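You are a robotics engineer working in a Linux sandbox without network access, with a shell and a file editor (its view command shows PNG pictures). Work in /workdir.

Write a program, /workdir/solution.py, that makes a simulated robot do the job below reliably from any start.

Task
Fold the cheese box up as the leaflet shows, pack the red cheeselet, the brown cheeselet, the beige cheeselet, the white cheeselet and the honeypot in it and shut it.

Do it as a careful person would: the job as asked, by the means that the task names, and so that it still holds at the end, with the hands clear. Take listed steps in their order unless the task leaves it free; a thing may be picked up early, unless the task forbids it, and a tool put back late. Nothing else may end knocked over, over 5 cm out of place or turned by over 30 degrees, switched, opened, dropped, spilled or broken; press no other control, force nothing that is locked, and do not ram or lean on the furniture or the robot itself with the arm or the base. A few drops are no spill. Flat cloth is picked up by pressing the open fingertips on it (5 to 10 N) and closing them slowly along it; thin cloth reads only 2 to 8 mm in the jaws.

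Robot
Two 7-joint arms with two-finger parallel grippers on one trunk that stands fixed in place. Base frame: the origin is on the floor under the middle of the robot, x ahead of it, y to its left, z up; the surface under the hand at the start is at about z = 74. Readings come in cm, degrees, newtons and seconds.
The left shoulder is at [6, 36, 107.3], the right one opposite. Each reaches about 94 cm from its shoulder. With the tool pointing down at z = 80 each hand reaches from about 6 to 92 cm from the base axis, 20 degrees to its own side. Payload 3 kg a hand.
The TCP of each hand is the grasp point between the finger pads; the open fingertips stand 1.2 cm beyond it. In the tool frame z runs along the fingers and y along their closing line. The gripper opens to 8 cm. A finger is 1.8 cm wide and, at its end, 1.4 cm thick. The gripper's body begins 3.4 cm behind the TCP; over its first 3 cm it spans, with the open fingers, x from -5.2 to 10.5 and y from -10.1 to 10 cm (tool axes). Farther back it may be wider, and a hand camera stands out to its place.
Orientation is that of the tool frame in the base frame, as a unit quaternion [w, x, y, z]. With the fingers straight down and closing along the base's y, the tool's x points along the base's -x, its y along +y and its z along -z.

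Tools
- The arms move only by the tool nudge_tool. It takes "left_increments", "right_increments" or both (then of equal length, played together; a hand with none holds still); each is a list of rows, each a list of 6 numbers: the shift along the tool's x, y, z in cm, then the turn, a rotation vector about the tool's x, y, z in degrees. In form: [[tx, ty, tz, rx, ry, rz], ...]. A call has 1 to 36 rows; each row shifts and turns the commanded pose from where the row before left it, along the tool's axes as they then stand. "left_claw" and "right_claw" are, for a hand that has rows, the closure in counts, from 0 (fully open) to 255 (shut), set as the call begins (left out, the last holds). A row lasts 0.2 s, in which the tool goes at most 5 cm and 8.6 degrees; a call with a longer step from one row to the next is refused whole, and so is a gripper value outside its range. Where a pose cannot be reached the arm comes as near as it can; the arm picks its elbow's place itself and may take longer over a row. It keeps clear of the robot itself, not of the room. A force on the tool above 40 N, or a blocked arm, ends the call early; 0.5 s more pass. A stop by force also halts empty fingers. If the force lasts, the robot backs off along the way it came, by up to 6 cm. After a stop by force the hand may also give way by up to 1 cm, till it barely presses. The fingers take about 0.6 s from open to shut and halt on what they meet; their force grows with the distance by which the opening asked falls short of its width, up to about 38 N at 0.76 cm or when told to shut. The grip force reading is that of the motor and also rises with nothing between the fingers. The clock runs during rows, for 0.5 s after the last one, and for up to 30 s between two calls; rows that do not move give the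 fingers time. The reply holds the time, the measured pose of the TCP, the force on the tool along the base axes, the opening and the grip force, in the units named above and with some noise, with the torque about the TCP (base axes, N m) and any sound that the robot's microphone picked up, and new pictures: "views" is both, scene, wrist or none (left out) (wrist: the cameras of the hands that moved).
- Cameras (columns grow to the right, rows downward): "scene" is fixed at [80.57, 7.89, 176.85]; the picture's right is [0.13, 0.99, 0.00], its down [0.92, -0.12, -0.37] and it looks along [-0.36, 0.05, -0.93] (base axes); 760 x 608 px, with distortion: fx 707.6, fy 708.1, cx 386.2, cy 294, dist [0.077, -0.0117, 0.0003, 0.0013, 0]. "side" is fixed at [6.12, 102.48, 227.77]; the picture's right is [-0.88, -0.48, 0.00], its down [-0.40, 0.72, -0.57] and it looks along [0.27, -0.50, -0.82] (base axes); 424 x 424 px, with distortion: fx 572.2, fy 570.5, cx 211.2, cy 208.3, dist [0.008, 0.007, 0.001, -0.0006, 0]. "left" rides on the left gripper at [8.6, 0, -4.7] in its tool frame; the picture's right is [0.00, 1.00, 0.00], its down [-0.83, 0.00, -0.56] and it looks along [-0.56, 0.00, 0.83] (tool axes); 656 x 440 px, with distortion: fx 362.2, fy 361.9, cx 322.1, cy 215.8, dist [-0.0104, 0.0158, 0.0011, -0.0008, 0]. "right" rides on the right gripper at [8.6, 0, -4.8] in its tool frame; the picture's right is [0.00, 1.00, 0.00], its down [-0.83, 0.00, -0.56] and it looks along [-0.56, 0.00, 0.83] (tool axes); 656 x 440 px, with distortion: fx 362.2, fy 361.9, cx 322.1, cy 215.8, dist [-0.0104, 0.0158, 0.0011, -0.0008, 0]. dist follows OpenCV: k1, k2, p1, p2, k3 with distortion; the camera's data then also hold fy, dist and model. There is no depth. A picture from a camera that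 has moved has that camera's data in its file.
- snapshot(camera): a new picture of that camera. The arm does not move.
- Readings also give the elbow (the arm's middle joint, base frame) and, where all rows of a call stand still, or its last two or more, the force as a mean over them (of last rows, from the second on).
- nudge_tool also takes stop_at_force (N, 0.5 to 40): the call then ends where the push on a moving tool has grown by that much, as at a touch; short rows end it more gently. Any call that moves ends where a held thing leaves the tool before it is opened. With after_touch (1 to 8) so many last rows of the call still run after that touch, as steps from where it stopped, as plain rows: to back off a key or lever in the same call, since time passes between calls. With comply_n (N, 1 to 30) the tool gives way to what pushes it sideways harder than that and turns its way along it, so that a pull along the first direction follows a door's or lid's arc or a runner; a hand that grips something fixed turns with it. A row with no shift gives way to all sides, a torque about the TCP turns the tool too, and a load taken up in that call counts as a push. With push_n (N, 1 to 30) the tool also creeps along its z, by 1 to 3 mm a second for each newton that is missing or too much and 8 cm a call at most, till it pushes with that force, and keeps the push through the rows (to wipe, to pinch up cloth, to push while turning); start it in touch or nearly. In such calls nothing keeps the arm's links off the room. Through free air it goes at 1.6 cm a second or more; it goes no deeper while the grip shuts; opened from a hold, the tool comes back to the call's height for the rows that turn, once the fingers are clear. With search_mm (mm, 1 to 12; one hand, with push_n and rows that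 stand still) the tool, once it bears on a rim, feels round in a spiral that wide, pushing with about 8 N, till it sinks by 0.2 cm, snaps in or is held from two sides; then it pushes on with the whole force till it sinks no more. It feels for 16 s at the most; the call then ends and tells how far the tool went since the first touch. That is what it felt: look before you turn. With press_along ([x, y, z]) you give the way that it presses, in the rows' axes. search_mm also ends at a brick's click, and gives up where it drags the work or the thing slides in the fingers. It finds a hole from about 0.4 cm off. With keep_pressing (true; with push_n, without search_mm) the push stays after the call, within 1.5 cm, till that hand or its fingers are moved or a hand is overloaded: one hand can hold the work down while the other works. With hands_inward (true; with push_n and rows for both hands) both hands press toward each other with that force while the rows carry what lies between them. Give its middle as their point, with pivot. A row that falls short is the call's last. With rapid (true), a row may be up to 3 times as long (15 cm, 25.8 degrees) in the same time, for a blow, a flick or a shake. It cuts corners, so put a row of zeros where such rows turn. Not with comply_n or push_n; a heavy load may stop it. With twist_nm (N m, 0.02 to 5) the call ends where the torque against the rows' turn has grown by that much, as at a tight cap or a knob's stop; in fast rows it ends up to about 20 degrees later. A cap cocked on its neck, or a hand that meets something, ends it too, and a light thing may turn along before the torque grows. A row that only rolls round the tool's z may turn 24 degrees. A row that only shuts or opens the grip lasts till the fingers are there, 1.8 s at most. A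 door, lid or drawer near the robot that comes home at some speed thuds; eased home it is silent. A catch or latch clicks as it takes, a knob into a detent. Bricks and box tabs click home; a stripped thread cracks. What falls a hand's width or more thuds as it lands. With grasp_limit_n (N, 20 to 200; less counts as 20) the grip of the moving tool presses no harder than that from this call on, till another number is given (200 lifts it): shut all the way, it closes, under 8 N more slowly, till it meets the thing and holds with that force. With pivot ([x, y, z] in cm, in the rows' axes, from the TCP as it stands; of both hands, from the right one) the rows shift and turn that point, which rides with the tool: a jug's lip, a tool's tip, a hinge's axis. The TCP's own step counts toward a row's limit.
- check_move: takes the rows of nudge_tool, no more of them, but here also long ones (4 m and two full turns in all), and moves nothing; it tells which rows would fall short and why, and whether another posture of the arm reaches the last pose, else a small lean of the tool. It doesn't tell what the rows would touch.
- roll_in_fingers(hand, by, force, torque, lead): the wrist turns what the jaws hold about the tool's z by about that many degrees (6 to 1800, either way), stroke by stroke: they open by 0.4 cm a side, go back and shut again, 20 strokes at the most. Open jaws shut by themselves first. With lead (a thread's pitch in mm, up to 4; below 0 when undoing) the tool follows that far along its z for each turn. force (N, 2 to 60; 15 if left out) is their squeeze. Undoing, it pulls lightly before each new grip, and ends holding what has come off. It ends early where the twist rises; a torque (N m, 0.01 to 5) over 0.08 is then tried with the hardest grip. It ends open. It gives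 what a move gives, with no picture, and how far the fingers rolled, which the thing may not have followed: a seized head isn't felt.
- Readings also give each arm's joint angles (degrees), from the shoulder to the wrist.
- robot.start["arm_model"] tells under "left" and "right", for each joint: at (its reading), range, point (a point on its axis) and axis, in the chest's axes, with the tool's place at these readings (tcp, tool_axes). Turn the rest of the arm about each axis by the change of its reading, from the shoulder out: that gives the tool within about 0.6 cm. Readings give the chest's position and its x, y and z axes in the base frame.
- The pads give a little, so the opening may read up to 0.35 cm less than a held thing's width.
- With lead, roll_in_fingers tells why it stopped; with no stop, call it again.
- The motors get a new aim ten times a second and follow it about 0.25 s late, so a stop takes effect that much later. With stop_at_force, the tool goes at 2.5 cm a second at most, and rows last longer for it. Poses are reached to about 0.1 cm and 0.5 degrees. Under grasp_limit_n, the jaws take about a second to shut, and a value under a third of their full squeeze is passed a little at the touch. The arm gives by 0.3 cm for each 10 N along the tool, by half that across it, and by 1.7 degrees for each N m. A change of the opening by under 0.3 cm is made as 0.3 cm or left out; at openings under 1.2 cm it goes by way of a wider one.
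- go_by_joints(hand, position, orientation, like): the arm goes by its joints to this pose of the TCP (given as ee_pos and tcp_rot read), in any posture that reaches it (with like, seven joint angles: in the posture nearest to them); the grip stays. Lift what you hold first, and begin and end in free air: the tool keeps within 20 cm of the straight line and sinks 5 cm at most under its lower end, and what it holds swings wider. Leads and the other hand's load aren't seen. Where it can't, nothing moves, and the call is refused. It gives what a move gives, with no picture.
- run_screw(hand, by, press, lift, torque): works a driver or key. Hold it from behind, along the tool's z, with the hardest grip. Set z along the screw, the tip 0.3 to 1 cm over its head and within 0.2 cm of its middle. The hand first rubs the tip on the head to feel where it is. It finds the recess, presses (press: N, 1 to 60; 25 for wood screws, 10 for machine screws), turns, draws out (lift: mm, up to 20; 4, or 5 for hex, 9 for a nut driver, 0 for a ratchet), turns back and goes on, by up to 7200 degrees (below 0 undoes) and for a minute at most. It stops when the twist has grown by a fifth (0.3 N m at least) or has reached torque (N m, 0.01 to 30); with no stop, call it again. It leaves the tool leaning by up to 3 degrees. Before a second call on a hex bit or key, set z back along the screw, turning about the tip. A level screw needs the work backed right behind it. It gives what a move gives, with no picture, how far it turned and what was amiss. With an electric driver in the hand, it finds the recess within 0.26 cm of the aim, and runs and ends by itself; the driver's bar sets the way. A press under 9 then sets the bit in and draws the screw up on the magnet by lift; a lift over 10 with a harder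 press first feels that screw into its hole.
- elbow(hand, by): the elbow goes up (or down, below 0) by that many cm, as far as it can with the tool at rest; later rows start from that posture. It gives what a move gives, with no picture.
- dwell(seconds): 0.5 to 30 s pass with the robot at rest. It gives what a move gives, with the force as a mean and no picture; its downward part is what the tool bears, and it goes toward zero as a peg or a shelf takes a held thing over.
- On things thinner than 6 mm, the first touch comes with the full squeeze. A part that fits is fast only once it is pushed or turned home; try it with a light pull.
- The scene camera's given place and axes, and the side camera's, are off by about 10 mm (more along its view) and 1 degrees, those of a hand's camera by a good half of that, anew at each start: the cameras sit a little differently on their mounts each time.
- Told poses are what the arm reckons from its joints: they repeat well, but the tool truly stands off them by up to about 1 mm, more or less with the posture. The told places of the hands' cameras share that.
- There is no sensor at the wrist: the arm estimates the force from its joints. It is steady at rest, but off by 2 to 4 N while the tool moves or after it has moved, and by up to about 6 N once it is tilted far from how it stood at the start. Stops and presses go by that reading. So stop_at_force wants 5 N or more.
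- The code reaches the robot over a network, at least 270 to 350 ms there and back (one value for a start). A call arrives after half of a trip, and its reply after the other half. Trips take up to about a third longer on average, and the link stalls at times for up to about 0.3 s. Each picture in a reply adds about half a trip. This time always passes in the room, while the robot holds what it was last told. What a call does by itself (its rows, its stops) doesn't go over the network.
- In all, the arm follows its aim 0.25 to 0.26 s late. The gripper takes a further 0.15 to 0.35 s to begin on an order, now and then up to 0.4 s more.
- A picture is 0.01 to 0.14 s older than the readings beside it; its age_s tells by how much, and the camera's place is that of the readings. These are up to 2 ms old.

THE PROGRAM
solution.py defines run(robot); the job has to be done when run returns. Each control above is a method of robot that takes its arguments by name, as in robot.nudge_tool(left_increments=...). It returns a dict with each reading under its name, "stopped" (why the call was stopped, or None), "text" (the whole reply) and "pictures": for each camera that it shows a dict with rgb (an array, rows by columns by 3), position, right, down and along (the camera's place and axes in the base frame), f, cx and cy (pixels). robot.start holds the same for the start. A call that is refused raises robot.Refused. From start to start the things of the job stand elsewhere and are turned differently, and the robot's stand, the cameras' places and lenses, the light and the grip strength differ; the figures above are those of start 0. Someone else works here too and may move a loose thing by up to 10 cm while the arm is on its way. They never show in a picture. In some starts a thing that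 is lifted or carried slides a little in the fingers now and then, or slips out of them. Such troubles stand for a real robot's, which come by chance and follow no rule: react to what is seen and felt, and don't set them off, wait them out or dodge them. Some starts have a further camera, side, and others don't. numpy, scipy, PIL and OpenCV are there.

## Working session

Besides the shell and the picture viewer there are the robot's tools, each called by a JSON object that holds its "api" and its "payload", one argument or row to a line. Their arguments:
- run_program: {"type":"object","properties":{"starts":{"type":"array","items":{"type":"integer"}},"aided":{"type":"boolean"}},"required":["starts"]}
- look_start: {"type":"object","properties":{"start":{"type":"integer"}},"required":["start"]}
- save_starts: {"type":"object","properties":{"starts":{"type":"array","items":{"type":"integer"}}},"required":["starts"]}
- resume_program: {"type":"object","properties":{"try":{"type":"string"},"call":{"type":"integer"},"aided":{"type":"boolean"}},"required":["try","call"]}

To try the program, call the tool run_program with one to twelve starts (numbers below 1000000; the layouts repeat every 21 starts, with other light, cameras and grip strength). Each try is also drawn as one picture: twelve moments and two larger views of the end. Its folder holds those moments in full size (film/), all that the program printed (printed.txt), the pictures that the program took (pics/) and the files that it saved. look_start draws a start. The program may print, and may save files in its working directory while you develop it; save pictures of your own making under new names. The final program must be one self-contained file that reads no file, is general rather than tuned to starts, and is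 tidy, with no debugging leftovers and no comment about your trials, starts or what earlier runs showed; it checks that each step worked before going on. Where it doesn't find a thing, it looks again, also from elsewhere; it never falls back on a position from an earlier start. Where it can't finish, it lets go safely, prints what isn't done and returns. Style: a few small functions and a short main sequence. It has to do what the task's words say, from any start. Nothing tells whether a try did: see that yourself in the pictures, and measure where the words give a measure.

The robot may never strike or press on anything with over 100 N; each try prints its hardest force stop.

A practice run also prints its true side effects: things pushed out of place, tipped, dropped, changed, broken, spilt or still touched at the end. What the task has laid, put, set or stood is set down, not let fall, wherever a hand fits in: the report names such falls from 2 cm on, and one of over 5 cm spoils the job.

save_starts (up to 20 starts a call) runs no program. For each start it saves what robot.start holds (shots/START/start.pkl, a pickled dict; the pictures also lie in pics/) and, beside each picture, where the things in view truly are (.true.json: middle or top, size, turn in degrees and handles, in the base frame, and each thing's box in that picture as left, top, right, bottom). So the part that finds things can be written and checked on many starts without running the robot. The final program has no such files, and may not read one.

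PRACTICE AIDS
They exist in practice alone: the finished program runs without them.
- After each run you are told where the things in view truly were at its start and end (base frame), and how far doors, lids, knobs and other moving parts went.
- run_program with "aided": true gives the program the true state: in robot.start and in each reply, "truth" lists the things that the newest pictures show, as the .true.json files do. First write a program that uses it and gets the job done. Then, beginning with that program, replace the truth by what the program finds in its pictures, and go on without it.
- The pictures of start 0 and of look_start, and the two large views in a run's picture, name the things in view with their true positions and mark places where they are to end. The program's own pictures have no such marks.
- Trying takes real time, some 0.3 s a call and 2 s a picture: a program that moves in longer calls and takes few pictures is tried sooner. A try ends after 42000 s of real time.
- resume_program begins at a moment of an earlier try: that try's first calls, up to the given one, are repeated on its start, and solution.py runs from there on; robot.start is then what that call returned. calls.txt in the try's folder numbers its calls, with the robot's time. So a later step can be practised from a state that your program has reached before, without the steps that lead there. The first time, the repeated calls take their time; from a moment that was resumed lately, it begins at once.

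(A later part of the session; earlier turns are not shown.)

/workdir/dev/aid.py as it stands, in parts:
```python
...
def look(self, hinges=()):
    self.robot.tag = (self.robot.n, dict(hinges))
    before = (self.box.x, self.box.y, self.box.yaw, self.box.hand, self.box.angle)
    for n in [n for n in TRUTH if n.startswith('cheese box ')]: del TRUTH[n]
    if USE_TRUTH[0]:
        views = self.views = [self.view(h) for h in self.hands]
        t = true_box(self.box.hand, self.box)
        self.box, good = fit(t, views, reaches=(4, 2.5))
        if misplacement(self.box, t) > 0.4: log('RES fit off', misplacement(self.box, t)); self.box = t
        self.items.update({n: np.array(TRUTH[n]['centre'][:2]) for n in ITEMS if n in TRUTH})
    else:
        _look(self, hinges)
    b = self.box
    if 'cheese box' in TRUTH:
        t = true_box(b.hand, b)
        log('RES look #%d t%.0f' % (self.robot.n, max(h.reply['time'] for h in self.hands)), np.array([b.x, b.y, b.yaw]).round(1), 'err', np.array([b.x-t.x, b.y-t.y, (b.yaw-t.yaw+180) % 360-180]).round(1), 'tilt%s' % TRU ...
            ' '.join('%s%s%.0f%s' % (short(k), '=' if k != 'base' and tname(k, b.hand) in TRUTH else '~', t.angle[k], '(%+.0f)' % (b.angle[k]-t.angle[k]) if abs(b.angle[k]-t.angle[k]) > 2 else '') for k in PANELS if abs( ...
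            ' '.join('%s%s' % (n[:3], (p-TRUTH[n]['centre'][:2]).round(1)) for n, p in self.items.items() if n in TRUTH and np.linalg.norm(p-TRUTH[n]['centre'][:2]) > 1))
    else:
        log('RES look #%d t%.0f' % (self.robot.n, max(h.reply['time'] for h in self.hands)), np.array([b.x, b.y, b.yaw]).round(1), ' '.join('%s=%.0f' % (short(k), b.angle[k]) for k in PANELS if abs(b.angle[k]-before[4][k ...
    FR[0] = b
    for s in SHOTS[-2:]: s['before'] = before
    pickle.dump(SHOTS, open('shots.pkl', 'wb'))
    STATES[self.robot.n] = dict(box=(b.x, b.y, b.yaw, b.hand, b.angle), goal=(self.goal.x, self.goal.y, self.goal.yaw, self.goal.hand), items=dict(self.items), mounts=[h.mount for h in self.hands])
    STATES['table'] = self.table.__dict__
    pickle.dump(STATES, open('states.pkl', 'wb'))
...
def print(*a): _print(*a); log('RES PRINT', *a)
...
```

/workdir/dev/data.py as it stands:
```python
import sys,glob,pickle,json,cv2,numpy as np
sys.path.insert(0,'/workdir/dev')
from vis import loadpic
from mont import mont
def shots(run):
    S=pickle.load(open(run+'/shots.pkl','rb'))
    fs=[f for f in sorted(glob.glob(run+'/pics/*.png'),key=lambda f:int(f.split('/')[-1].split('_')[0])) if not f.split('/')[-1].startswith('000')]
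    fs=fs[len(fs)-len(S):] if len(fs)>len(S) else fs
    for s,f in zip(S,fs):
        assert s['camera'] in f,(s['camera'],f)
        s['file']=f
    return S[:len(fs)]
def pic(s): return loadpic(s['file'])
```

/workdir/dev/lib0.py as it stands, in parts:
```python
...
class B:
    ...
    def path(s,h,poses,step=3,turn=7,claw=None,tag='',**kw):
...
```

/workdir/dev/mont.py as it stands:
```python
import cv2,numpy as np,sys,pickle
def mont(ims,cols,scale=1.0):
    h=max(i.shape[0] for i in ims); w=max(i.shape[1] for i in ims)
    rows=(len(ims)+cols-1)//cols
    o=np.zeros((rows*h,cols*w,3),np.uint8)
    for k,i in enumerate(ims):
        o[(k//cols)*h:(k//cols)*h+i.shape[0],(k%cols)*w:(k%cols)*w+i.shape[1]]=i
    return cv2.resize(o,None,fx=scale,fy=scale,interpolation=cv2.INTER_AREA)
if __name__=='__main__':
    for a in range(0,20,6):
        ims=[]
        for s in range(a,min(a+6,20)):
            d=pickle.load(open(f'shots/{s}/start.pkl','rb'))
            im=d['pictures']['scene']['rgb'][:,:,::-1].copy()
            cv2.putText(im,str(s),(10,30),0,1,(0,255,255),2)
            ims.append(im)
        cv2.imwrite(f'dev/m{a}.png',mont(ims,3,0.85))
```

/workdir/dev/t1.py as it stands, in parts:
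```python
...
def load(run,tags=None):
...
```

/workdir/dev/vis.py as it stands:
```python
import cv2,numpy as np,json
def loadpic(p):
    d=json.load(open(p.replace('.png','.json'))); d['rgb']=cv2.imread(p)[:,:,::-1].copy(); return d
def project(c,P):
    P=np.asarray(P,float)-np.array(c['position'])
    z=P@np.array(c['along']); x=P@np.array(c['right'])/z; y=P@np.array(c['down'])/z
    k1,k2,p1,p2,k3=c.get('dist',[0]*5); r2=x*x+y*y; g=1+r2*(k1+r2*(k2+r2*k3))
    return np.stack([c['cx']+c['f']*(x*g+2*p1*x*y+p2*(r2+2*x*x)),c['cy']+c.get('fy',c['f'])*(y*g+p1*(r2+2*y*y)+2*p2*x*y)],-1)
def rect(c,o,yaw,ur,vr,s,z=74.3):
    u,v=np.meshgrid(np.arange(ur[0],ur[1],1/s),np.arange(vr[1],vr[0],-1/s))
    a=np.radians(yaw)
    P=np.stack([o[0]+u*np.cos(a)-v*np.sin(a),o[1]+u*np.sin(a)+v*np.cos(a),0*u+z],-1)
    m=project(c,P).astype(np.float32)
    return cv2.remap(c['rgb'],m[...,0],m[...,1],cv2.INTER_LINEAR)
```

```bash
cd /workdir && cat dev/t7.py dev/t6.py; python3 - <<'E'
import pickle
M=pickle.load(open('/workdir/dev/maps.pkl','rb')); print([(k[5:],v[0]['edge'],v[0]['far']) for k,v in M.items()])
E
for r in 39 33 23; do grep "RES look" runs/081_start$r/log.txt | head -9 | cut -c1-50 | tr '\n' ' ' | sed -E 's/RES look//g; s/ t[0-9]+//g; s/  +/ /g; s/ err[^#]*/ /g'; echo; done
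```

```text
exec(open('dev/t1.py').read().split("if __name__")[0])
import types,os
ims=[]
for run,(td,b,it) in pickle.load(open('dev/maps.pkl','rb')).items():
    tb=Table.__new__(Table); tb.__dict__=td
    B=types.SimpleNamespace(table=tb,box=Box(*b),items=it,hands=[H('left'),H('right')]); choose_place(B)
    im=cv2.resize(np.uint8(np.clip(tb.room,0,10)*15+(tb.margin>0)*60),None,fx=4,fy=4,interpolation=0); im=cv2.cvtColor(im,cv2.COLOR_GRAY2BGR)
    px=lambda p:np.int32((np.array(p)[...,1::-1]-[-90,12])*4)
    def dr(b,c):
        for n in PANELS: cv2.polylines(im,[px(b.corners(n)[:len(PANELS[n][1])])],True,c,1)
    dr(B.box,(0,0,255)); dr(B.goal,(0,255,0))
    for k in range(14):
        m=misplacement(B.box,B.goal)
        if m<1.3: break
        try: h,c,p,o,path=plan_push(B)
        except Failed: break
        B.box=Box(path[-1].x,path[-1].y,path[-1].yaw,B.box.hand)
    dr(B.box,(255,0,0))
    for s in (1,-1): cv2.circle(im,tuple(px([6,36*s])),77*4,(0,255,255),1)
    for p in it.values(): cv2.circle(im,tuple(px(p)),10,(255,0,255),1)
    cv2.putText(im,run[9:]+' edge %.0f far %.0f'%(tb.edge,tb.far),(5,20),0,0.6,(0,255,255),2)
    ims.append(im)
cv2.imwrite('dev/v.png',mont(ims,2,0.9))
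exec(open('dev/t1.py').read().split("if __name__")[0])
# item scores: true vs best false, per single view
import collections
R=collections.defaultdict(list)
for run in sys.argv[1:]:
    hs={n:H(n) for n in ('left','right')}; S=shots(run)
    for s in S:
        if 'tool' not in s or s['n']<14: continue
        h=hs[s['camera']]; h.mount=s['mount']; v=View(h,pic(s),s['tool'],s['gap']); T={t['name']:t for t in s['truth']}
        near=s['tool'][0][2]<95; c=s['tool'][0][:2]
        it,best=find_items([v],c-16,c+16,0.12) if near else find_items([v])
        for n,(sc,p) in best.items():
            e=p-T[n]['centre'][:2] if n in T else np.array([99,99])
            R[n,near,np.linalg.norm(e)<1.5].append((round(float(sc),2),*np.round(e@s['tool'][1][:2,:2],2).tolist()))
for k in sorted(R): print(k,len(R[k]),sorted(R[k])[:4] if k[2] else sorted(R[k])[-4:])
[('066_start1', np.float64(34.0), np.int64(96)), ('066_start8', np.float64(29.0), np.int64(81)), ('067_start0', np.float64(18.0), np.int64(71)), ('067_start12', np.float64(28.0), np.int64(85)), ('067_start16', np.float64(33.0), np.int64(83)), ('067_start17', np.float64(29.0), np.int64(82)), ('067_start19', np.float64(38.0), np.int64(98)), ('067_start2', np.float64(34.0), np.int64(92))]
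 #32 [ 50.5 10.7 125.7] #50 [ 50.5 10.7 125.7] #68 [ 50.6 10.7 125.7] #82 [ 56. 7. 161.2] #93 [ 50.4 7.6 176.7] #104 [ 50.2 4.1 180.2] #115 [ 51.6 4.1 180.2] #143 [ 51.2 4.1 179.9] #171 [ 51.4 4.1 179.3] 
 #32 [64.6 24.9 95.8] #44 [ 67.3 17. 125.3] #56 [ 54.1 6.4 142.1] #68 [ 58.1 4.1 167.2] #79 [ 52.4 4.6 178.7] #107 [ 52. 4.7 178.5] #135 [ 52.1 4.6 178. ] #157 [ 51.5 4.6 176.4] #180 [ 51.2 4.5 175.6] 
 #32 [61.7 -8.1 97.5] #46 [61.7 -8.1 97.5] #68 [61.7 -8.1 97.5] #80 [ 56.7 4.9 126. ] #92 [ 62.3 0.7 158.7] #104 [ 53.4 1.4 182.2] #115 [ 53.8 3.7 180.2] #126 [ 52.3 3.9 179.4] #154 [ 52. 4. 179.5] 
```

```bash
cd /workdir && python3 - <<'E'
import sys; sys.path.insert(0,'dev')
from data import *
S=shots('runs/081_start29'); print([(s['n'],s['camera'][0]) for s in S if 798<s['n']<835])
s=[s for s in S if s['n']>810][0]
print([t for t in s['truth'] if t['name']=='honeypot'])
im=cv2.imread(s['file']); im0=cv2.imread([x for x in S if x['n']==799][0]['file'])
cv2.imwrite('dev/v.png',mont([im,cv2.resize(im[120:340,160:488],None,fx=2,fy=2)],2,1))
import pickle
M=pickle.load(open('shots/15/start.pkl','rb'))['arm_model']; print(M['left']['range'],M['right']['range'])
E
```

```text
[(799, 'r'), (809, 'l'), (810, 'r'), (813, 'r'), (823, 'l'), (824, 'r'), (829, 'l'), (830, 'r')]
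[{'name': 'honeypot', 'centre': [78.0, -28.0, 76.1], 'size': [4.3, 4.3, 3.0], 'yaw': 18.0, 'tilt': 89, 'foot_top_z': [73.3, 78.9]}]
[[-164.0, 164.0], [-99.0, 99.0], [-164.0, 164.0], [6.0, 174.0], [-164.0, 164.0], [-33.0, 179.0], [-209.0, 119.0]] [[-164.0, 164.0], [-99.0, 99.0], [-164.0, 164.0], [6.0, 174.0], [-164.0, 164.0], [-33.0, 179.0], [-209.0, 119.0]]
```

View /workdir/dev/v.png

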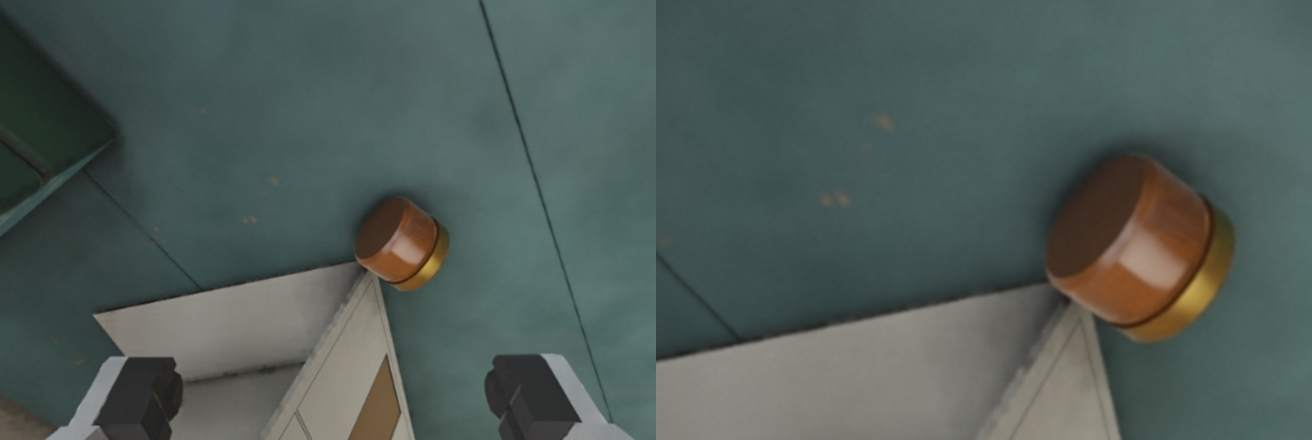

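```bash
cd /workdir && wc -l src/* && cat src/1_core* 
```

```text
  204 src/1_core.py
  413 src/2_see.py
  189 src/3_carry.py
  281 src/4_fold.py
   90 src/5_main.py
 1177 total
"""Folds the cheese box, packs it and shuts it.

Lengths are in cm and angles in degrees. The box frame has its origin on the table under the middle of
the box's base; U runs across the box, away from the robot, and V runs toward the lid.
"""
from itertools import product

import cv2
import numpy as np
from scipy.optimize import least_squares
from scipy.spatial.transform import Rotation

TABLE = 74.0
TIP = 1.25          # from the TCP to the fingertips
FINGER = 1.38       # thickness of a fingertip
SHOULDER = np.array([6.0, 36.0])
ELBOW_OUT = [-98, 44, 112, 133, -42, 72, -54]
STILL = [[0.0] * 6]
U, V, UP = np.eye(3)


class Failed(Exception):
    """A step did not go as planned."""


def sin(angle):
    return np.sin(np.radians(angle))


def cos(angle):
    return np.cos(np.radians(angle))


def turn(axis, angle):
    return Rotation.from_rotvec(np.radians(angle) * np.asarray(axis, float)).as_matrix()


def span(first, last, step):
    return np.linspace(first, last, int(np.ceil(abs(last - first) / step)) + 1)


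class Frame:
    """Axes on the table: V is turned by yaw from the base's y, and U lies to its right (hand 1) or left (-1)."""

    def __init__(self, x=0.0, y=0.0, yaw=0.0, hand=1):
        self.x, self.y, self.yaw, self.hand = x, y, yaw, hand
        self.origin = np.array([x, y, TABLE])
        self.axes = turn(UP, yaw) * [hand, 1, 1]

    def point(self, local):
        return self.origin + np.asarray(local, float) @ self.axes.T

    def local(self, point):
        return (np.asarray(point, float) - self.origin) @ self.axes

    def tool(self, tip, camera, along=-UP):
        """Pose of the TCP with the fingertips at tip, pointing along, and the camera on that side of them."""
        z = self.axes @ along / np.linalg.norm(along)
        x = self.axes @ camera
        x = x - z * (x @ z)
        x /= np.linalg.norm(x)
        return self.point(tip) - TIP * z, np.column_stack([x, np.cross(z, x), z])


ROOM = Frame()


class Hand:
    """One arm, moved through absolute poses (position, rotation matrix)."""

    def __init__(self, robot, name):
        self.robot, self.name = robot, name
        self.side = 1 if name == "left" else -1
        self.shoulder = SHOULDER * [1, self.side]
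        self.mount = np.zeros(6)
        self.other = None
        self.pressing = self.shut = self.heard_click = False
        self.set_home(52)
        self.read(robot.start)
        self.aim = self.pose

    def set_home(self, x):
        self.home = ROOM.tool([x, 33 * self.side, 30], self.side * V)

    def listen(self, reply):
        self.heard_click |= "click" in reply["text"]

    def read(self, reply):
        w, x, y, z = reply[self.name + "_tcp_rot"]
        self.pose = np.array(reply[self.name + "_ee_pos"]), Rotation.from_quat([x, y, z, w]).as_matrix()
        self.force = np.array(reply[self.name + "_ft_force"])
        self.gap = reply[self.name + "_finger_gap"]
        self.reply = reply
        self.listen(reply)

    def tip(self):
        return self.pose[0] + TIP * self.pose[1][:, 2]

    def rows(self, poses, step):
        (here, axes), rows = self.aim, []
        for there, goal in poses:
            spin = Rotation.from_matrix(axes.T @ goal).as_rotvec()
            count = int(max(np.linalg.norm(there - here) / step, np.degrees(np.linalg.norm(spin)) / 8.4)) + 1
            for i in range(count):
                now = axes @ Rotation.from_rotvec(spin * i / count).as_matrix()
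                rows.append((np.r_[(there - here) @ now, np.degrees(spin)] / count).tolist())
            here, axes = there, goal
        self.aim = here, axes
        return rows

    def play(self, rows, gap=None, **options):
        """Runs the rows and tells whether the hand got to their end."""
        if gap is not None:
            options[self.name + "_claw"], self.shut = int(round(255 * (1 - gap / 8))), gap == 0
        for i in range(0, len(rows), 36):
            self.read(self.robot.nudge_tool(**{self.name + "_increments": rows[i:i + 36]}, **options))
            if self.reply["stopped"] or "out of reach" in self.reply["text"]:
                break
        else:
            if np.linalg.norm(self.pose[0] - self.aim[0]) < 0.6 + 0.06 * np.linalg.norm(self.force):
                return True
        self.aim = self.pose
        return False

    def move(self, *poses, step=4.5, **options):
        if not self.play(self.rows(poses, min(step, 2.5) if self.other.pressing else step), **options):
            raise Failed(f"the {self.name} hand fell short ({self.reply['stopped'] or 'out of reach'})")

    def shift(self, by, **options):
        self.move((self.aim[0] + by, self.aim[1]), **options)

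    def feel(self, by, force=6, step=0.15):
        """Shifts until the hand touches something, and tells whether it did."""
        return not self.play(self.rows([(self.aim[0] + by, self.aim[1])], step), stop_at_force=force)

    def touch_table(self):
        """Lowers the fingertips gently, and tells whether they met the table."""
        if self.feel((TABLE + 0.3 - self.tip()[2]) * UP):
            raise Failed("the fingers did not get down beside the card")
        return self.feel(-0.8 * UP, step=0.05)

    def grip(self, gap, **options):
        self.play(STILL, gap=gap, **options)

    def wait(self, seconds):
        if seconds:
            self.robot.dwell(seconds=seconds)

    def press(self, force, by=(0, 0, 0), **options):
        """Presses on while shifting a little, and keeps pressing afterwards."""
        self.pressing = True
        rows = self.rows([(self.aim[0] + by, self.aim[1])], 1) + STILL * 3
        self.play(rows, push_n=force, keep_pressing=True, **options)

    def let_go(self):
        """Sets down an item that is still held, opens the fingers a little and draws them back."""
        self.ease()
        if self.shut and self.gap > 3.5:
            self.feel((TABLE + 0.8 - self.tip()[2]) * UP, step=0.4)
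        if self.gap < 7:
            self.grip(min(8, self.gap + 1.5), grasp_limit_n=200)
        if self.tip()[2] < TABLE + 20:
            self.play(self.rows([(self.aim[0] - 5 * self.aim[1][:, 2], self.aim[1])], 1))

    def ease(self, by=1.5 * UP, step=0.8):
        """Ends a press."""
        if self.pressing:
            self.aim, self.pressing = self.pose, False
            self.play(self.rows([(self.aim[0] + by, self.aim[1])], step))
            self.aim = self.pose

    def rise(self, height):
        self.ease()
        lack = TABLE + height + TIP - self.aim[0][2]
        if lack > 0.1:
            self.shift(lack * UP)

    def reach(self, pose, height=7, **options):
        """Goes to a pose from above, travelling with the fingertips at least that high."""
        self.rise(height)
        (here, axes), (there, goal) = self.aim, pose
        way = [(np.array([there[0], there[1], max(TABLE + height + TIP, there[2])]), goal)]
        if axes[:, 0] @ goal[:, 0] < -0.7:
            way.insert(0, (here, self.home[1]))
        self.move(*way, **options)
        self.aim = self.pose
        self.move(pose)

    def repose(self, pose, joints):
        """Goes to a pose in free air in the posture that is nearest to these joint angles."""
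        x, y, z, w = Rotation.from_matrix(pose[1]).as_quat()
        self.read(self.robot.go_by_joints(hand=self.name, position=pose[0].tolist(), orientation=[w, x, y, z], like=joints))
        self.aim = self.pose

    def go_home(self):
        """Returns to the viewpoint beside the box, with the elbow swung out of the other arm's way."""
        if np.linalg.norm(self.pose[0] - self.home[0]) < 1:
            return
        self.rise(7)
        if abs(self.pose[0][1] - self.other.pose[0][1]) < 22:
            self.shift(8 * self.side * V)
        self.rise(24)
        self.move(self.home, gap=8)
        self.repose(self.home, ELBOW_OUT)
```

```bash
cd /workdir && cat src/2_see*
```

```text
# The blank: each panel's parent and its corners (u, v) while flat. The first two corners are its hinge.
CARD = 0.3
PANELS = {"base": (None, [(-8.65, -9.15), (8.65, -9.15), (8.65, 9.15), (-8.65, 9.15)])}
for _name, _parent, _start, _end, _half, _tip in (
        ("front", "base", -9.15, -14.06, 8.7, 8.7), ("top", "front", -14.06, -14.75, 8.5, 8.5),
        ("inner", "top", -14.75, -19.5, 8.35, 8.1), ("back", "base", 9.15, 14.06, 8.5, 8.5),
        ("lid", "back", 14.06, 31.37, 8.2, 8.2), ("flap", "lid", 31.37, 35.35, 7.65, 6.5)):
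    PANELS[_name] = _parent, [(-_half, _start), (_half, _start), (_tip, _end), (-_tip, _end)]
for _s in (-1, 1):
    PANELS["side", _s] = "base", [(8.65 * _s, -8.8), (8.65 * _s, 8.8), (13.5 * _s, 8.8), (13.5 * _s, -8.8)]
    for _e, _end in ((-1, 14.7), (1, 14.45)):
        PANELS["ear", _s, _e] = ("side", _s), [(u * _s, v * _e) for u, v in (
            (8.85, 8.8), (13.35, 8.8), (13.35, _end - 1.8), (12.35, _end), (8.85, _end))]
    PANELS["wing", _s] = "lid", [(u * _s, v) for u, v in (
        (8.2, 30.6), (8.2, 14.7), (9.8, 15.4), (11.15, 16.9), (12.2, 19.1), (12.2, 29.1))]
ROLLED = dict.fromkeys(["front", "top", "inner", ("side", -1), ("side", 1), ("ear", -1, -1), ("ear", 1, -1)], 89.0)
SHUT = {"back": 88.0, "lid": 92.0, "flap": 88.0}


def rim_points(corners):
    """Points along a panel's rim, each with the rim's direction there, the panel lying to its left."""
    corners = np.c_[corners, np.zeros(len(corners))]
    if np.cross(corners[1] - corners[0], corners[2] - corners[1])[2] < 0:
        corners = corners[::-1]
    points = []
    for first, last in zip(corners, np.roll(corners, -1, 0)):
        length = np.linalg.norm(last - first)
        count = max(1, int(length / 0.6))
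        points += [(first + (last - first) * (i + 0.5) / count, (last - first) / length) for i in range(count)]
    return np.array(points)


RIMS = {name: rim_points(corners) for name, (_, corners) in PANELS.items()}


class Box(Frame):
    """Where the box lies and how far each panel is folded up from its parent."""

    def __init__(self, x, y, yaw, hand=1, angle=None):
        super().__init__(x, y, yaw, hand)
        self.angle = angle or dict.fromkeys(PANELS, 0.0)
        self.placed = {"base": (self.axes, self.point(CARD / 2 * UP))}
        for name, (parent, corners) in list(PANELS.items())[1:]:
            first, second, third = np.c_[corners[:3], np.zeros(3)]
            axis = (second - first) / np.linalg.norm(second - first)
            spin = turn(axis, self.angle[name] * np.sign(np.cross(axis, third - first)[2]))
            axes, origin = self.placed[parent]
            self.placed[name] = axes @ spin, origin + axes @ (first - spin @ first)

    def changed(self, by=(0, 0, 0), angle=()):
        return Box(self.x + by[0], self.y + by[1], self.yaw + by[2], self.hand, {**self.angle, **dict(angle)})

    def loose(self):
        """The hinges that can still give, and whose angles show in the outline."""
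        return branch(["back"]) + ([] if self.angle["front"] > 80 else ["front", ("side", -1), ("side", 1)])

    def slope(self):
        return self.angle["back"] + self.angle["lid"]

    def on(self, name, flat):
        """Where points of the flat blank are now."""
        axes, origin = self.placed[name]
        return origin + np.asarray(flat, float) @ axes.T

    def corners(self, name):
        flat = np.array(PANELS[name][1])
        return self.on(name, np.vstack([np.c_[flat, np.full(len(flat), z)] for z in (-CARD / 2, CARD / 2)]))

    def rims(self):
        """All rim points, and at each the rim's direction, the way out of the panel and the panel's normal."""
        parts = []
        for name, rim in RIMS.items():
            axes = self.placed[name][0]
            parts.append([self.on(name, rim[:, 0]), rim[:, 1] @ axes.T, np.cross(rim[:, 1], UP) @ axes.T,
                          np.tile(axes[:, 2], (len(rim), 1))])
        return np.concatenate(parts, axis=1)

    def hides(self, points, eye):
        """Which of these points lie behind a panel, seen from the eye."""
        hidden = np.zeros(len(points), bool)
        for name, (axes, origin) in self.placed.items():
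            ends, start = (points - origin) @ axes, (eye - origin) @ axes
            crossing = ends + (start - ends) * ends[:, 2:] / (ends[:, 2:] - start[2] + 1e-9)
            out = np.cross(RIMS[name][:, 1], UP)
            inside = (crossing @ out.T < np.sum(out * RIMS[name][:, 0], 1)).all(1)
            hidden |= inside & (ends[:, 2] * np.sign(start[2]) < -0.05)
        return hidden


def branch(hinges):
    """These panels and all that hang on them, parents first."""
    names = []
    for name, (parent, _) in PANELS.items():
        if name in hinges or parent in names:
            names.append(name)
    return names


def sample(image, pixels):
    """The image's values at these pixels (rows of points); NaN outside it."""
    return cv2.remap(image, np.float32(pixels), None, cv2.INTER_LINEAR, borderValue=(np.nan,) * 4)


class View:
    """A picture from a hand's camera, with its colours taken relative to the table's."""

    def __init__(self, hand, picture, tool, gap):
        self.hand, self.picture = hand, picture
        self.shape = picture["rgb"].shape[:2]
        rgb = cv2.GaussianBlur(np.float32(picture["rgb"]), (0, 0), 0.8) + 3
        rgb[self.fingers(tool, gap)] = np.nan
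        colour = np.log(rgb / rgb[..., 1:2])
        colour[..., 1] = np.log(rgb[..., 1])
        table = (colour[..., 0] < -0.07) & (colour[..., 2] > colour[..., 0] + 0.08)
        usual = np.median(colour[table], axis=0)
        self.colour = colour - usual
        self.warmth = (rgb[..., 0] - np.exp(usual[0] - usual[2]) * rgb[..., 2]) / np.exp(usual[1])
        self.card = np.nan_to_num(np.clip(6 * self.colour[..., 0] - 1.3, -1, 1))

    def fingers(self, tool, gap):
        mask = np.zeros(self.shape, np.uint8)
        for side in (-1, 1):
            corners = [(x, side * (gap / 2 + y), z) for z, thick in ((1.6, 2.0), (-2.6, 3.4))
                       for x in (-1.6, 1.6) for y in (-0.5, thick)]
            pixels = self.project(tool[0] + np.array(corners) @ tool[1].T)
            cv2.fillConvexPoly(mask, cv2.convexHull(np.int32(pixels)), 1)
        return mask > 0

    def camera(self, mount=None):
        mount = self.hand.mount if mount is None else mount
        axes = np.column_stack([self.picture[key] for key in ("right", "down", "along")])
        return self.picture["position"] + axes @ mount[:3], axes @ turn(mount[3:], 1)

    def project(self, points, mount=None):
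        position, axes = self.camera(mount)
        x, y, z = np.moveaxis((points - position) @ axes, -1, 0)
        x, y = (np.clip(value / np.maximum(z, 0.1), -2, 2) for value in (x, y))
        lens = self.picture
        k1, k2, p1, p2, k3 = lens.get("dist", [0] * 5)
        r = np.minimum(x * x + y * y, 1.5)
        gain = 1 + r * (k1 + r * (k2 + r * k3))
        return np.stack([lens["cx"] + lens["f"] * (x * gain + 2 * p1 * x * y + p2 * (r + 2 * x * x)),
                         lens["cy"] + lens.get("fy", lens["f"]) * (y * gain + 2 * p2 * x * y + p1 * (r + 2 * y * y))], -1)

    def mask(self, box):
        mask = np.zeros(self.shape, np.uint8)
        for name in PANELS:
            cv2.fillConvexPoly(mask, cv2.convexHull(np.int32(16 * self.project(box.corners(name)))), 1, shift=4)
        return np.float32(mask)

    def rims(self, rims, mount=None):
        """The rim points in the picture, at the card's outer face, and the way out of their panel."""
        point, along, out, normal = rims
        pixel, ahead, outside, face = self.project(
            np.array([point, point + 0.1 * along, point + 0.1 * out, point + CARD / 2 * normal]), mount)
        across = (ahead - pixel)[:, ::-1] * [1, -1]
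        across /= np.linalg.norm(across, axis=1, keepdims=True) + 1e-9
        across *= np.sign(np.sum(across * (outside - pixel), 1, keepdims=True))
        return pixel + across * np.abs(np.sum(across * (face - pixel), 1, keepdims=True)), across

    def agreement(self, box):
        """How well the box's silhouette covers the card in the picture, and its rims lie on steps in brightness."""
        rims = box.rims()
        pixel, across = self.rims(rims[:, ~box.hides(rims[0], self.camera()[0])])
        inside, outside = sample(self.colour[..., 1], pixel + np.multiply.outer([-2, 2], across))
        return np.sum(self.mask(box) * self.card) / 40 + np.nansum(np.minimum(np.abs(inside - outside) / 0.3, 1) - 0.4)

    def outline(self, box, reach):
        """Follows the box's outline against the table: which rim points show there, and where."""
        pixel, across = self.rims(box.rims())
        ray = lambda steps: pixel[:, None] + across[:, None] * np.asarray(steps)[:, None]
        free = (sample(self.mask(box), ray([2, 3.5, 5])) < 0.1).all(1)
        steps = np.arange(-reach - 2, reach + 2.1, 0.5)
        warmth = sample(self.warmth, ray(steps))
        fall = np.nan_to_num(warmth[:, :-6] - warmth[:, 6:]) * (warmth[:, 6:] < 0.5 * warmth[:, :-6])
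        best = np.argmax(fall[:, 1:-1], 1) + 1
        before, peak, after = (fall[np.arange(len(fall)), best + i] for i in (-1, 0, 1))
        found = free & (peak > 0.12) & (peak >= before) & (peak >= after) & np.isfinite(warmth).all(1)
        offset = steps[best + 3] + 0.25 * (after - before) / np.maximum(2 * peak - before - after, 1e-6)
        return found, (pixel + across * offset[:, None])[found], across[found], free & np.isfinite(warmth).all(1)


def fit(box, views, hinges=(), calibrate=False, reaches=(10, 5, 2.5)):
    """Moves the box, these hinges and, if asked, the cameras on their mounts till the outline fits."""
    hands = list(dict.fromkeys(view.hand for view in views)) if calibrate else []
    for reach in reaches:
        seen = [view.outline(box, reach) for view in views]

        def moved(values):
            return box.changed(values[:3], {name: box.angle[name] + by for name, by in zip(hinges, values[3:])})

        def errors(values):
            rims, mounts = moved(values).rims(), dict(zip(hands, values[3 + len(hinges):].reshape(-1, 6)))
            misses = [np.sum((view.rims(rims[:, found], mounts.get(view.hand))[0] - pixel) * across, 1)
                      for view, (found, pixel, across, _) in zip(views, seen)]
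            return np.concatenate([*misses, values[:3] * 0.1, values[3:3 + len(hinges)] * 0.2, values[3 + len(hinges):]])

        start = np.concatenate([np.zeros(3 + len(hinges)), *[hand.mount for hand in hands]])
        values = least_squares(errors, start, loss="soft_l1", f_scale=reach / 5, max_nfev=8).x
        for hand, mount in zip(hands, values[3 + len(hinges):].reshape(-1, 6)):
            hand.mount = mount
        good = np.sum(np.abs(errors(values)[:-len(values)]) < 1.5) / max(1, sum(part[3].sum() for part in seen))
        box = moved(values)
    return box, good


def grid(height, low=(12, -90), high=(120, 90), step=0.5):
    x, y = np.meshgrid(np.arange(low[0], high[0], step), np.arange(low[1], high[1], step), indexing="ij")
    return np.dstack([x, y, np.full_like(x, TABLE + height)])


def locate(box, views, turns):
    """Searches the whole table for the box's silhouette, turned by one of these angles."""
    cells, best = grid(CARD), (-np.inf, box)
    cards = [np.pad(np.nan_to_num(sample(view.card, view.project(cells))), 100) for view in views]
    for turned in (box.changed((0, 0, angle)) for angle in turns):
        scores = 0
        for view, card in zip(views, cards):
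            shape, eye = np.zeros((201, 201), np.uint8), view.camera()[0]
            for name in PANELS:
                rays = turned.corners(name) - eye
                shadow = eye + rays * (TABLE + CARD - eye[2]) / rays[:, 2:] - box.origin
                cv2.fillConvexPoly(shape, cv2.convexHull(np.int32(np.round(shadow[:, 1::-1] * 2 + 100))), 1)
            pattern = 4.0 * shape - 3 * cv2.dilate(shape, np.ones((7, 7))) - 0.7 * cv2.erode(shape, np.ones((9, 9)))
            scores += cv2.matchTemplate(card, np.float32(pattern), cv2.TM_CCORR)
        _, score, _, (j, i) = cv2.minMaxLoc(scores)
        if score > best[0]:
            best = score, Box(*cells[i, j, :2], turned.yaw, box.hand, box.angle)
    return best[1]


def agreement(box, views):
    return sum(view.agreement(box) for view in views)


def swing(box, views, name):
    """Tries this hinge at all angles, and keeps the one that agrees best with the pictures."""
    start = box.angle[name]
    score = lambda angle: agreement(box.changed(angle={name: angle}), views) - 0.05 * abs(angle - start)
    rough = max([start, *range(-24, 125, 4)], key=score)
    return box.changed(angle={name: max(rough + np.arange(-2, 2.1), key=score)})


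def follow(box, views, hinges):
    """Finds the box again after a step that was to bring these hinges to these angles."""
    turns = range(-8, 9, 2) if hinges else range(-45, 46, 3)
    guesses = [locate(locate(guess, views, turns), views, [0]) for guess in (box, box.changed(angle=hinges))]
    box = max((fit(guess, views, guess.loose(), reaches=(8, 4))[0] for guess in guesses), key=lambda guess: agreement(guess, views))
    for name in branch(hinges):
        box = swing(box, views, name)
    return fit(box, views, box.loose(), reaches=(4, 2.5))


# Each item's radius and height, and the colours of two rings round its label, taken relative to the label's.
ITEMS = {"red cheeselet": (2.6, 2.3, (0.52, -0.77, -0.12), (0.46, -0.95, -0.1)),
         "brown cheeselet": (2.6, 2.3, (0.23, -0.5, -0.27), (0.2, -0.73, -0.24)),
         "beige cheeselet": (2.6, 2.3, (0.06, -0.13, -0.15), (0.01, -0.44, -0.12)),
         "white cheeselet": (2.6, 2.3, (-0.01, -0.03, 0), (-0.07, -0.34, 0)),
         "honeypot": (2.15, 3.0, (0.07, -0.28, -0.32), (-0.06, -0.82, -0.12))}
WHITE = (0.28, 0.58, -0.07)


def likeness(colour, usual, leeway=1.0):
    return np.nan_to_num(np.exp(-np.sum(((colour - usual) / (leeway * np.array([0.14, 0.45, 0.13]))) ** 2, -1)))


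def item_scores(view, name, low, high, step):
    """How well this item's white label and the rings round it fit at each cell of a grid."""
    radius, height, border, flank = ITEMS[name]
    cells = grid(height, low, high, step)
    colour, foot = (sample(view.colour, view.project(cells - drop * UP)) for drop in (0, height))
    distance = step * np.hypot(*(np.indices((2 * int(4 / step) + 1,) * 2) - int(4 / step)))

    def mean(image, inner, outer):
        ring = np.float32(np.clip(np.minimum(distance - inner, outer - distance) / step + 0.5, 0, 1))
        return cv2.filter2D(np.nan_to_num(np.float32(image)), -1, ring / ring.sum())

    white, label = likeness(colour, WHITE), mean(colour, -1, 1.4)
    beyond = np.where(np.isnan(colour[..., 0]), 0.35, np.minimum(white, likeness(np.where(np.isnan(foot), colour, foot), WHITE)))
    alone = mean(white, -1, 1.4) - 3 * mean(beyond, radius + 0.3, radius + 1.3)
    return (alone * mean(colour[..., 0] > 0.12, 1.6, 2) ** 2 * likeness(mean(colour, 1.6, 2.1) - label, border, [1.4, 0.8, 1.5])
            * likeness(mean(colour, 2.2, 2.5) - label, flank, [1.3, 0.7, 1.2]))


def find_items(views, last, middle=(66, 0), reach=(54, 90), step=0.3):
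    """Where the items show in a part of the table, each near its last place if it has one. The best match chooses first."""
    low, high = np.subtract(middle, reach), np.add(middle, reach)
    cells, found = grid(0, low, high, step)[..., :2], {}
    scores = {name: np.max([item_scores(view, name, low, high, step) for view in views], 0).clip(0) for name in ITEMS}
    scores["white cheeselet"] **= 2     # it has to match well, since a corner of paper resembles it
    for name, place in last.items():
        scores[name][np.linalg.norm(cells - place, axis=-1) > 13] = 0
    while scores:
        name = max(scores, key=lambda name: scores[name].max())
        score = scores.pop(name)
        if score.max() > 0.25:
            found[name] = cells.reshape(-1, 2)[score.argmax()]
            for rest in scores.values():
                rest[np.linalg.norm(cells - found[name], axis=-1) < 4] = 0
    return found


def label_shows(views, place, height):
    """Whether the white label of an item shows at this place."""
    cells = grid(height, place - 1.2, place + 1.25, 0.1)
    return np.mean([likeness(sample(view.colour, view.project(cells)), WHITE, [1, 1.5, 1]) for view in views]) > 0.45


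def centred(view, name, place):
    """The middle of an item's outline against the table."""
    radius, height = ITEMS[name][:2]
    for _ in range(3):
        cells = grid(0.6 * height, place - 4, place + 4.05, 0.1)
        inside = np.linalg.norm(cells[..., :2] - place, axis=-1) < radius + 0.8
        place = cells[inside & (sample(view.colour, view.project(cells))[..., 0] > 0.12)][:, :2].mean(0)
    return place


class Table:
    """A map of the table: its near edge, its bare part, and how far each cell is from what stands at its back."""

    def __init__(self, views, blank, items):
        cells = grid(0, step=1)
        self.cells = cells[..., :2]
        bare = np.any([likeness(sample(view.colour, view.project(cells)), 0, [0.8, 1.5, 0.6]) > 0.3 for view in views], 0)
        bare = cv2.morphologyEx(np.uint8(bare), cv2.MORPH_OPEN, np.ones((3, 3))) > 0
        x, middle = cells[..., 0], np.abs(cells[0, :, 1]) < 30
        self.edge = np.percentile(x[np.argmax(bare, 0), 0][middle], 30)
        u, v, _ = np.moveaxis(blank.local(cells), -1, 0)
        bare |= (np.abs(u) < 15) & (v > -21) & (v < 37) & (x > self.edge)
        for place in items.values():
            bare |= np.linalg.norm(self.cells - place, axis=-1) < 6
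        bare = cv2.morphologyEx(np.uint8(bare), cv2.MORPH_CLOSE, np.ones((5, 5)))
        self.far = x[(bare == 0) & middle & (x > self.edge + 25)].min(initial=x.max())
        self.margin = cv2.distanceTransform(bare, cv2.DIST_L2, 5)
        self.room = cv2.distanceTransform(bare | (x < self.far - 3), cv2.DIST_L2, 5)

    def room_at(self, points):
        i, j = np.clip(np.round(points[:, :2] - self.cells[0, 0]), 0, np.array(self.room.shape) - 1).astype(int).T
        return self.room[i, j]


VIEWPOINTS = (40, 30, 46), (52, 22, 42), (32, 42, 46)


class Bench:
    """Both hands, and what their cameras last saw."""

    def __init__(self, robot):
        self.robot = robot
        self.hands = left, right = Hand(robot, "left"), Hand(robot, "right")
        left.other, right.other = right, left
        self.box = self.table = self.goal = self.front = self.rear = self.views = None
        self.items = {}

    def view(self, hand):
        reply = self.robot.snapshot(camera=hand.name)
        hand.listen(reply)
        return View(hand, reply["pictures"][hand.name], hand.pose, hand.gap)

    def views_from(self, x, y, height):
        """Pictures of the table from high above, and then from the usual viewpoints."""
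        for hand in sorted(self.hands, key=lambda hand: hand.side * hand.pose[0][1]):
            hand.reach(ROOM.tool([x, y * hand.side, height], -U), 36, gap=8)
        views = [self.view(hand) for hand in self.hands]
        self.go_home()
        return views + [self.view(hand) for hand in self.hands]

    def go_home(self):
        for hand in sorted(self.hands, key=lambda hand: hand.pressing):
            hand.go_home()

    def let_go(self):
        for hand in sorted(self.hands, key=lambda hand: hand.pressing):
            hand.let_go()

    def survey(self):
        """Finds the flat blank and the items, and learns from the blank how the cameras sit."""
        views = []
        for viewpoint in VIEWPOINTS:
            views += self.views_from(*viewpoint)
            blank = locate(Box(52, 0, 0), views, range(-180, 180, 3))
            self.box, good = fit(blank, views, calibrate=True, reaches=(14, 7, 3.5, 2.5))
            self.items = find_items(views, {})
            if good > 0.7 and len(self.items) == len(ITEMS):
                self.table = Table(views, self.box, self.items)
                return
        raise Failed("the box and the five items were not all found")

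    def note(self, found):
        self.items.update({name: place for name, place in found.items() if self.table.room_at(place[None])[0] > 2})

    def search(self, name):
        """Looks all over the table for an item that is not near its last place."""
        others = {other: place for other, place in self.items.items() if other != name}
        self.go_home()
        for viewpoint in VIEWPOINTS:
            found = find_items(self.views_from(*viewpoint), others)
            if name in found:
                return self.note(found)

    def look(self, hinges):
        """Finds the box and the items again. If the box does not fit, all its hinges are measured, also from above."""
        self.views = [self.view(hand) for hand in self.hands]
        box, good = follow(self.box, self.views, hinges)
        if good < 0.6:
            box, good = follow(self.box, self.views_from(*VIEWPOINTS[0]), {name: box.angle[name] for name in box.loose()})
        if good < 0.45:
            raise Failed("the box was not found again")
        self.box = box
        self.note(find_items(self.views, self.items))
```

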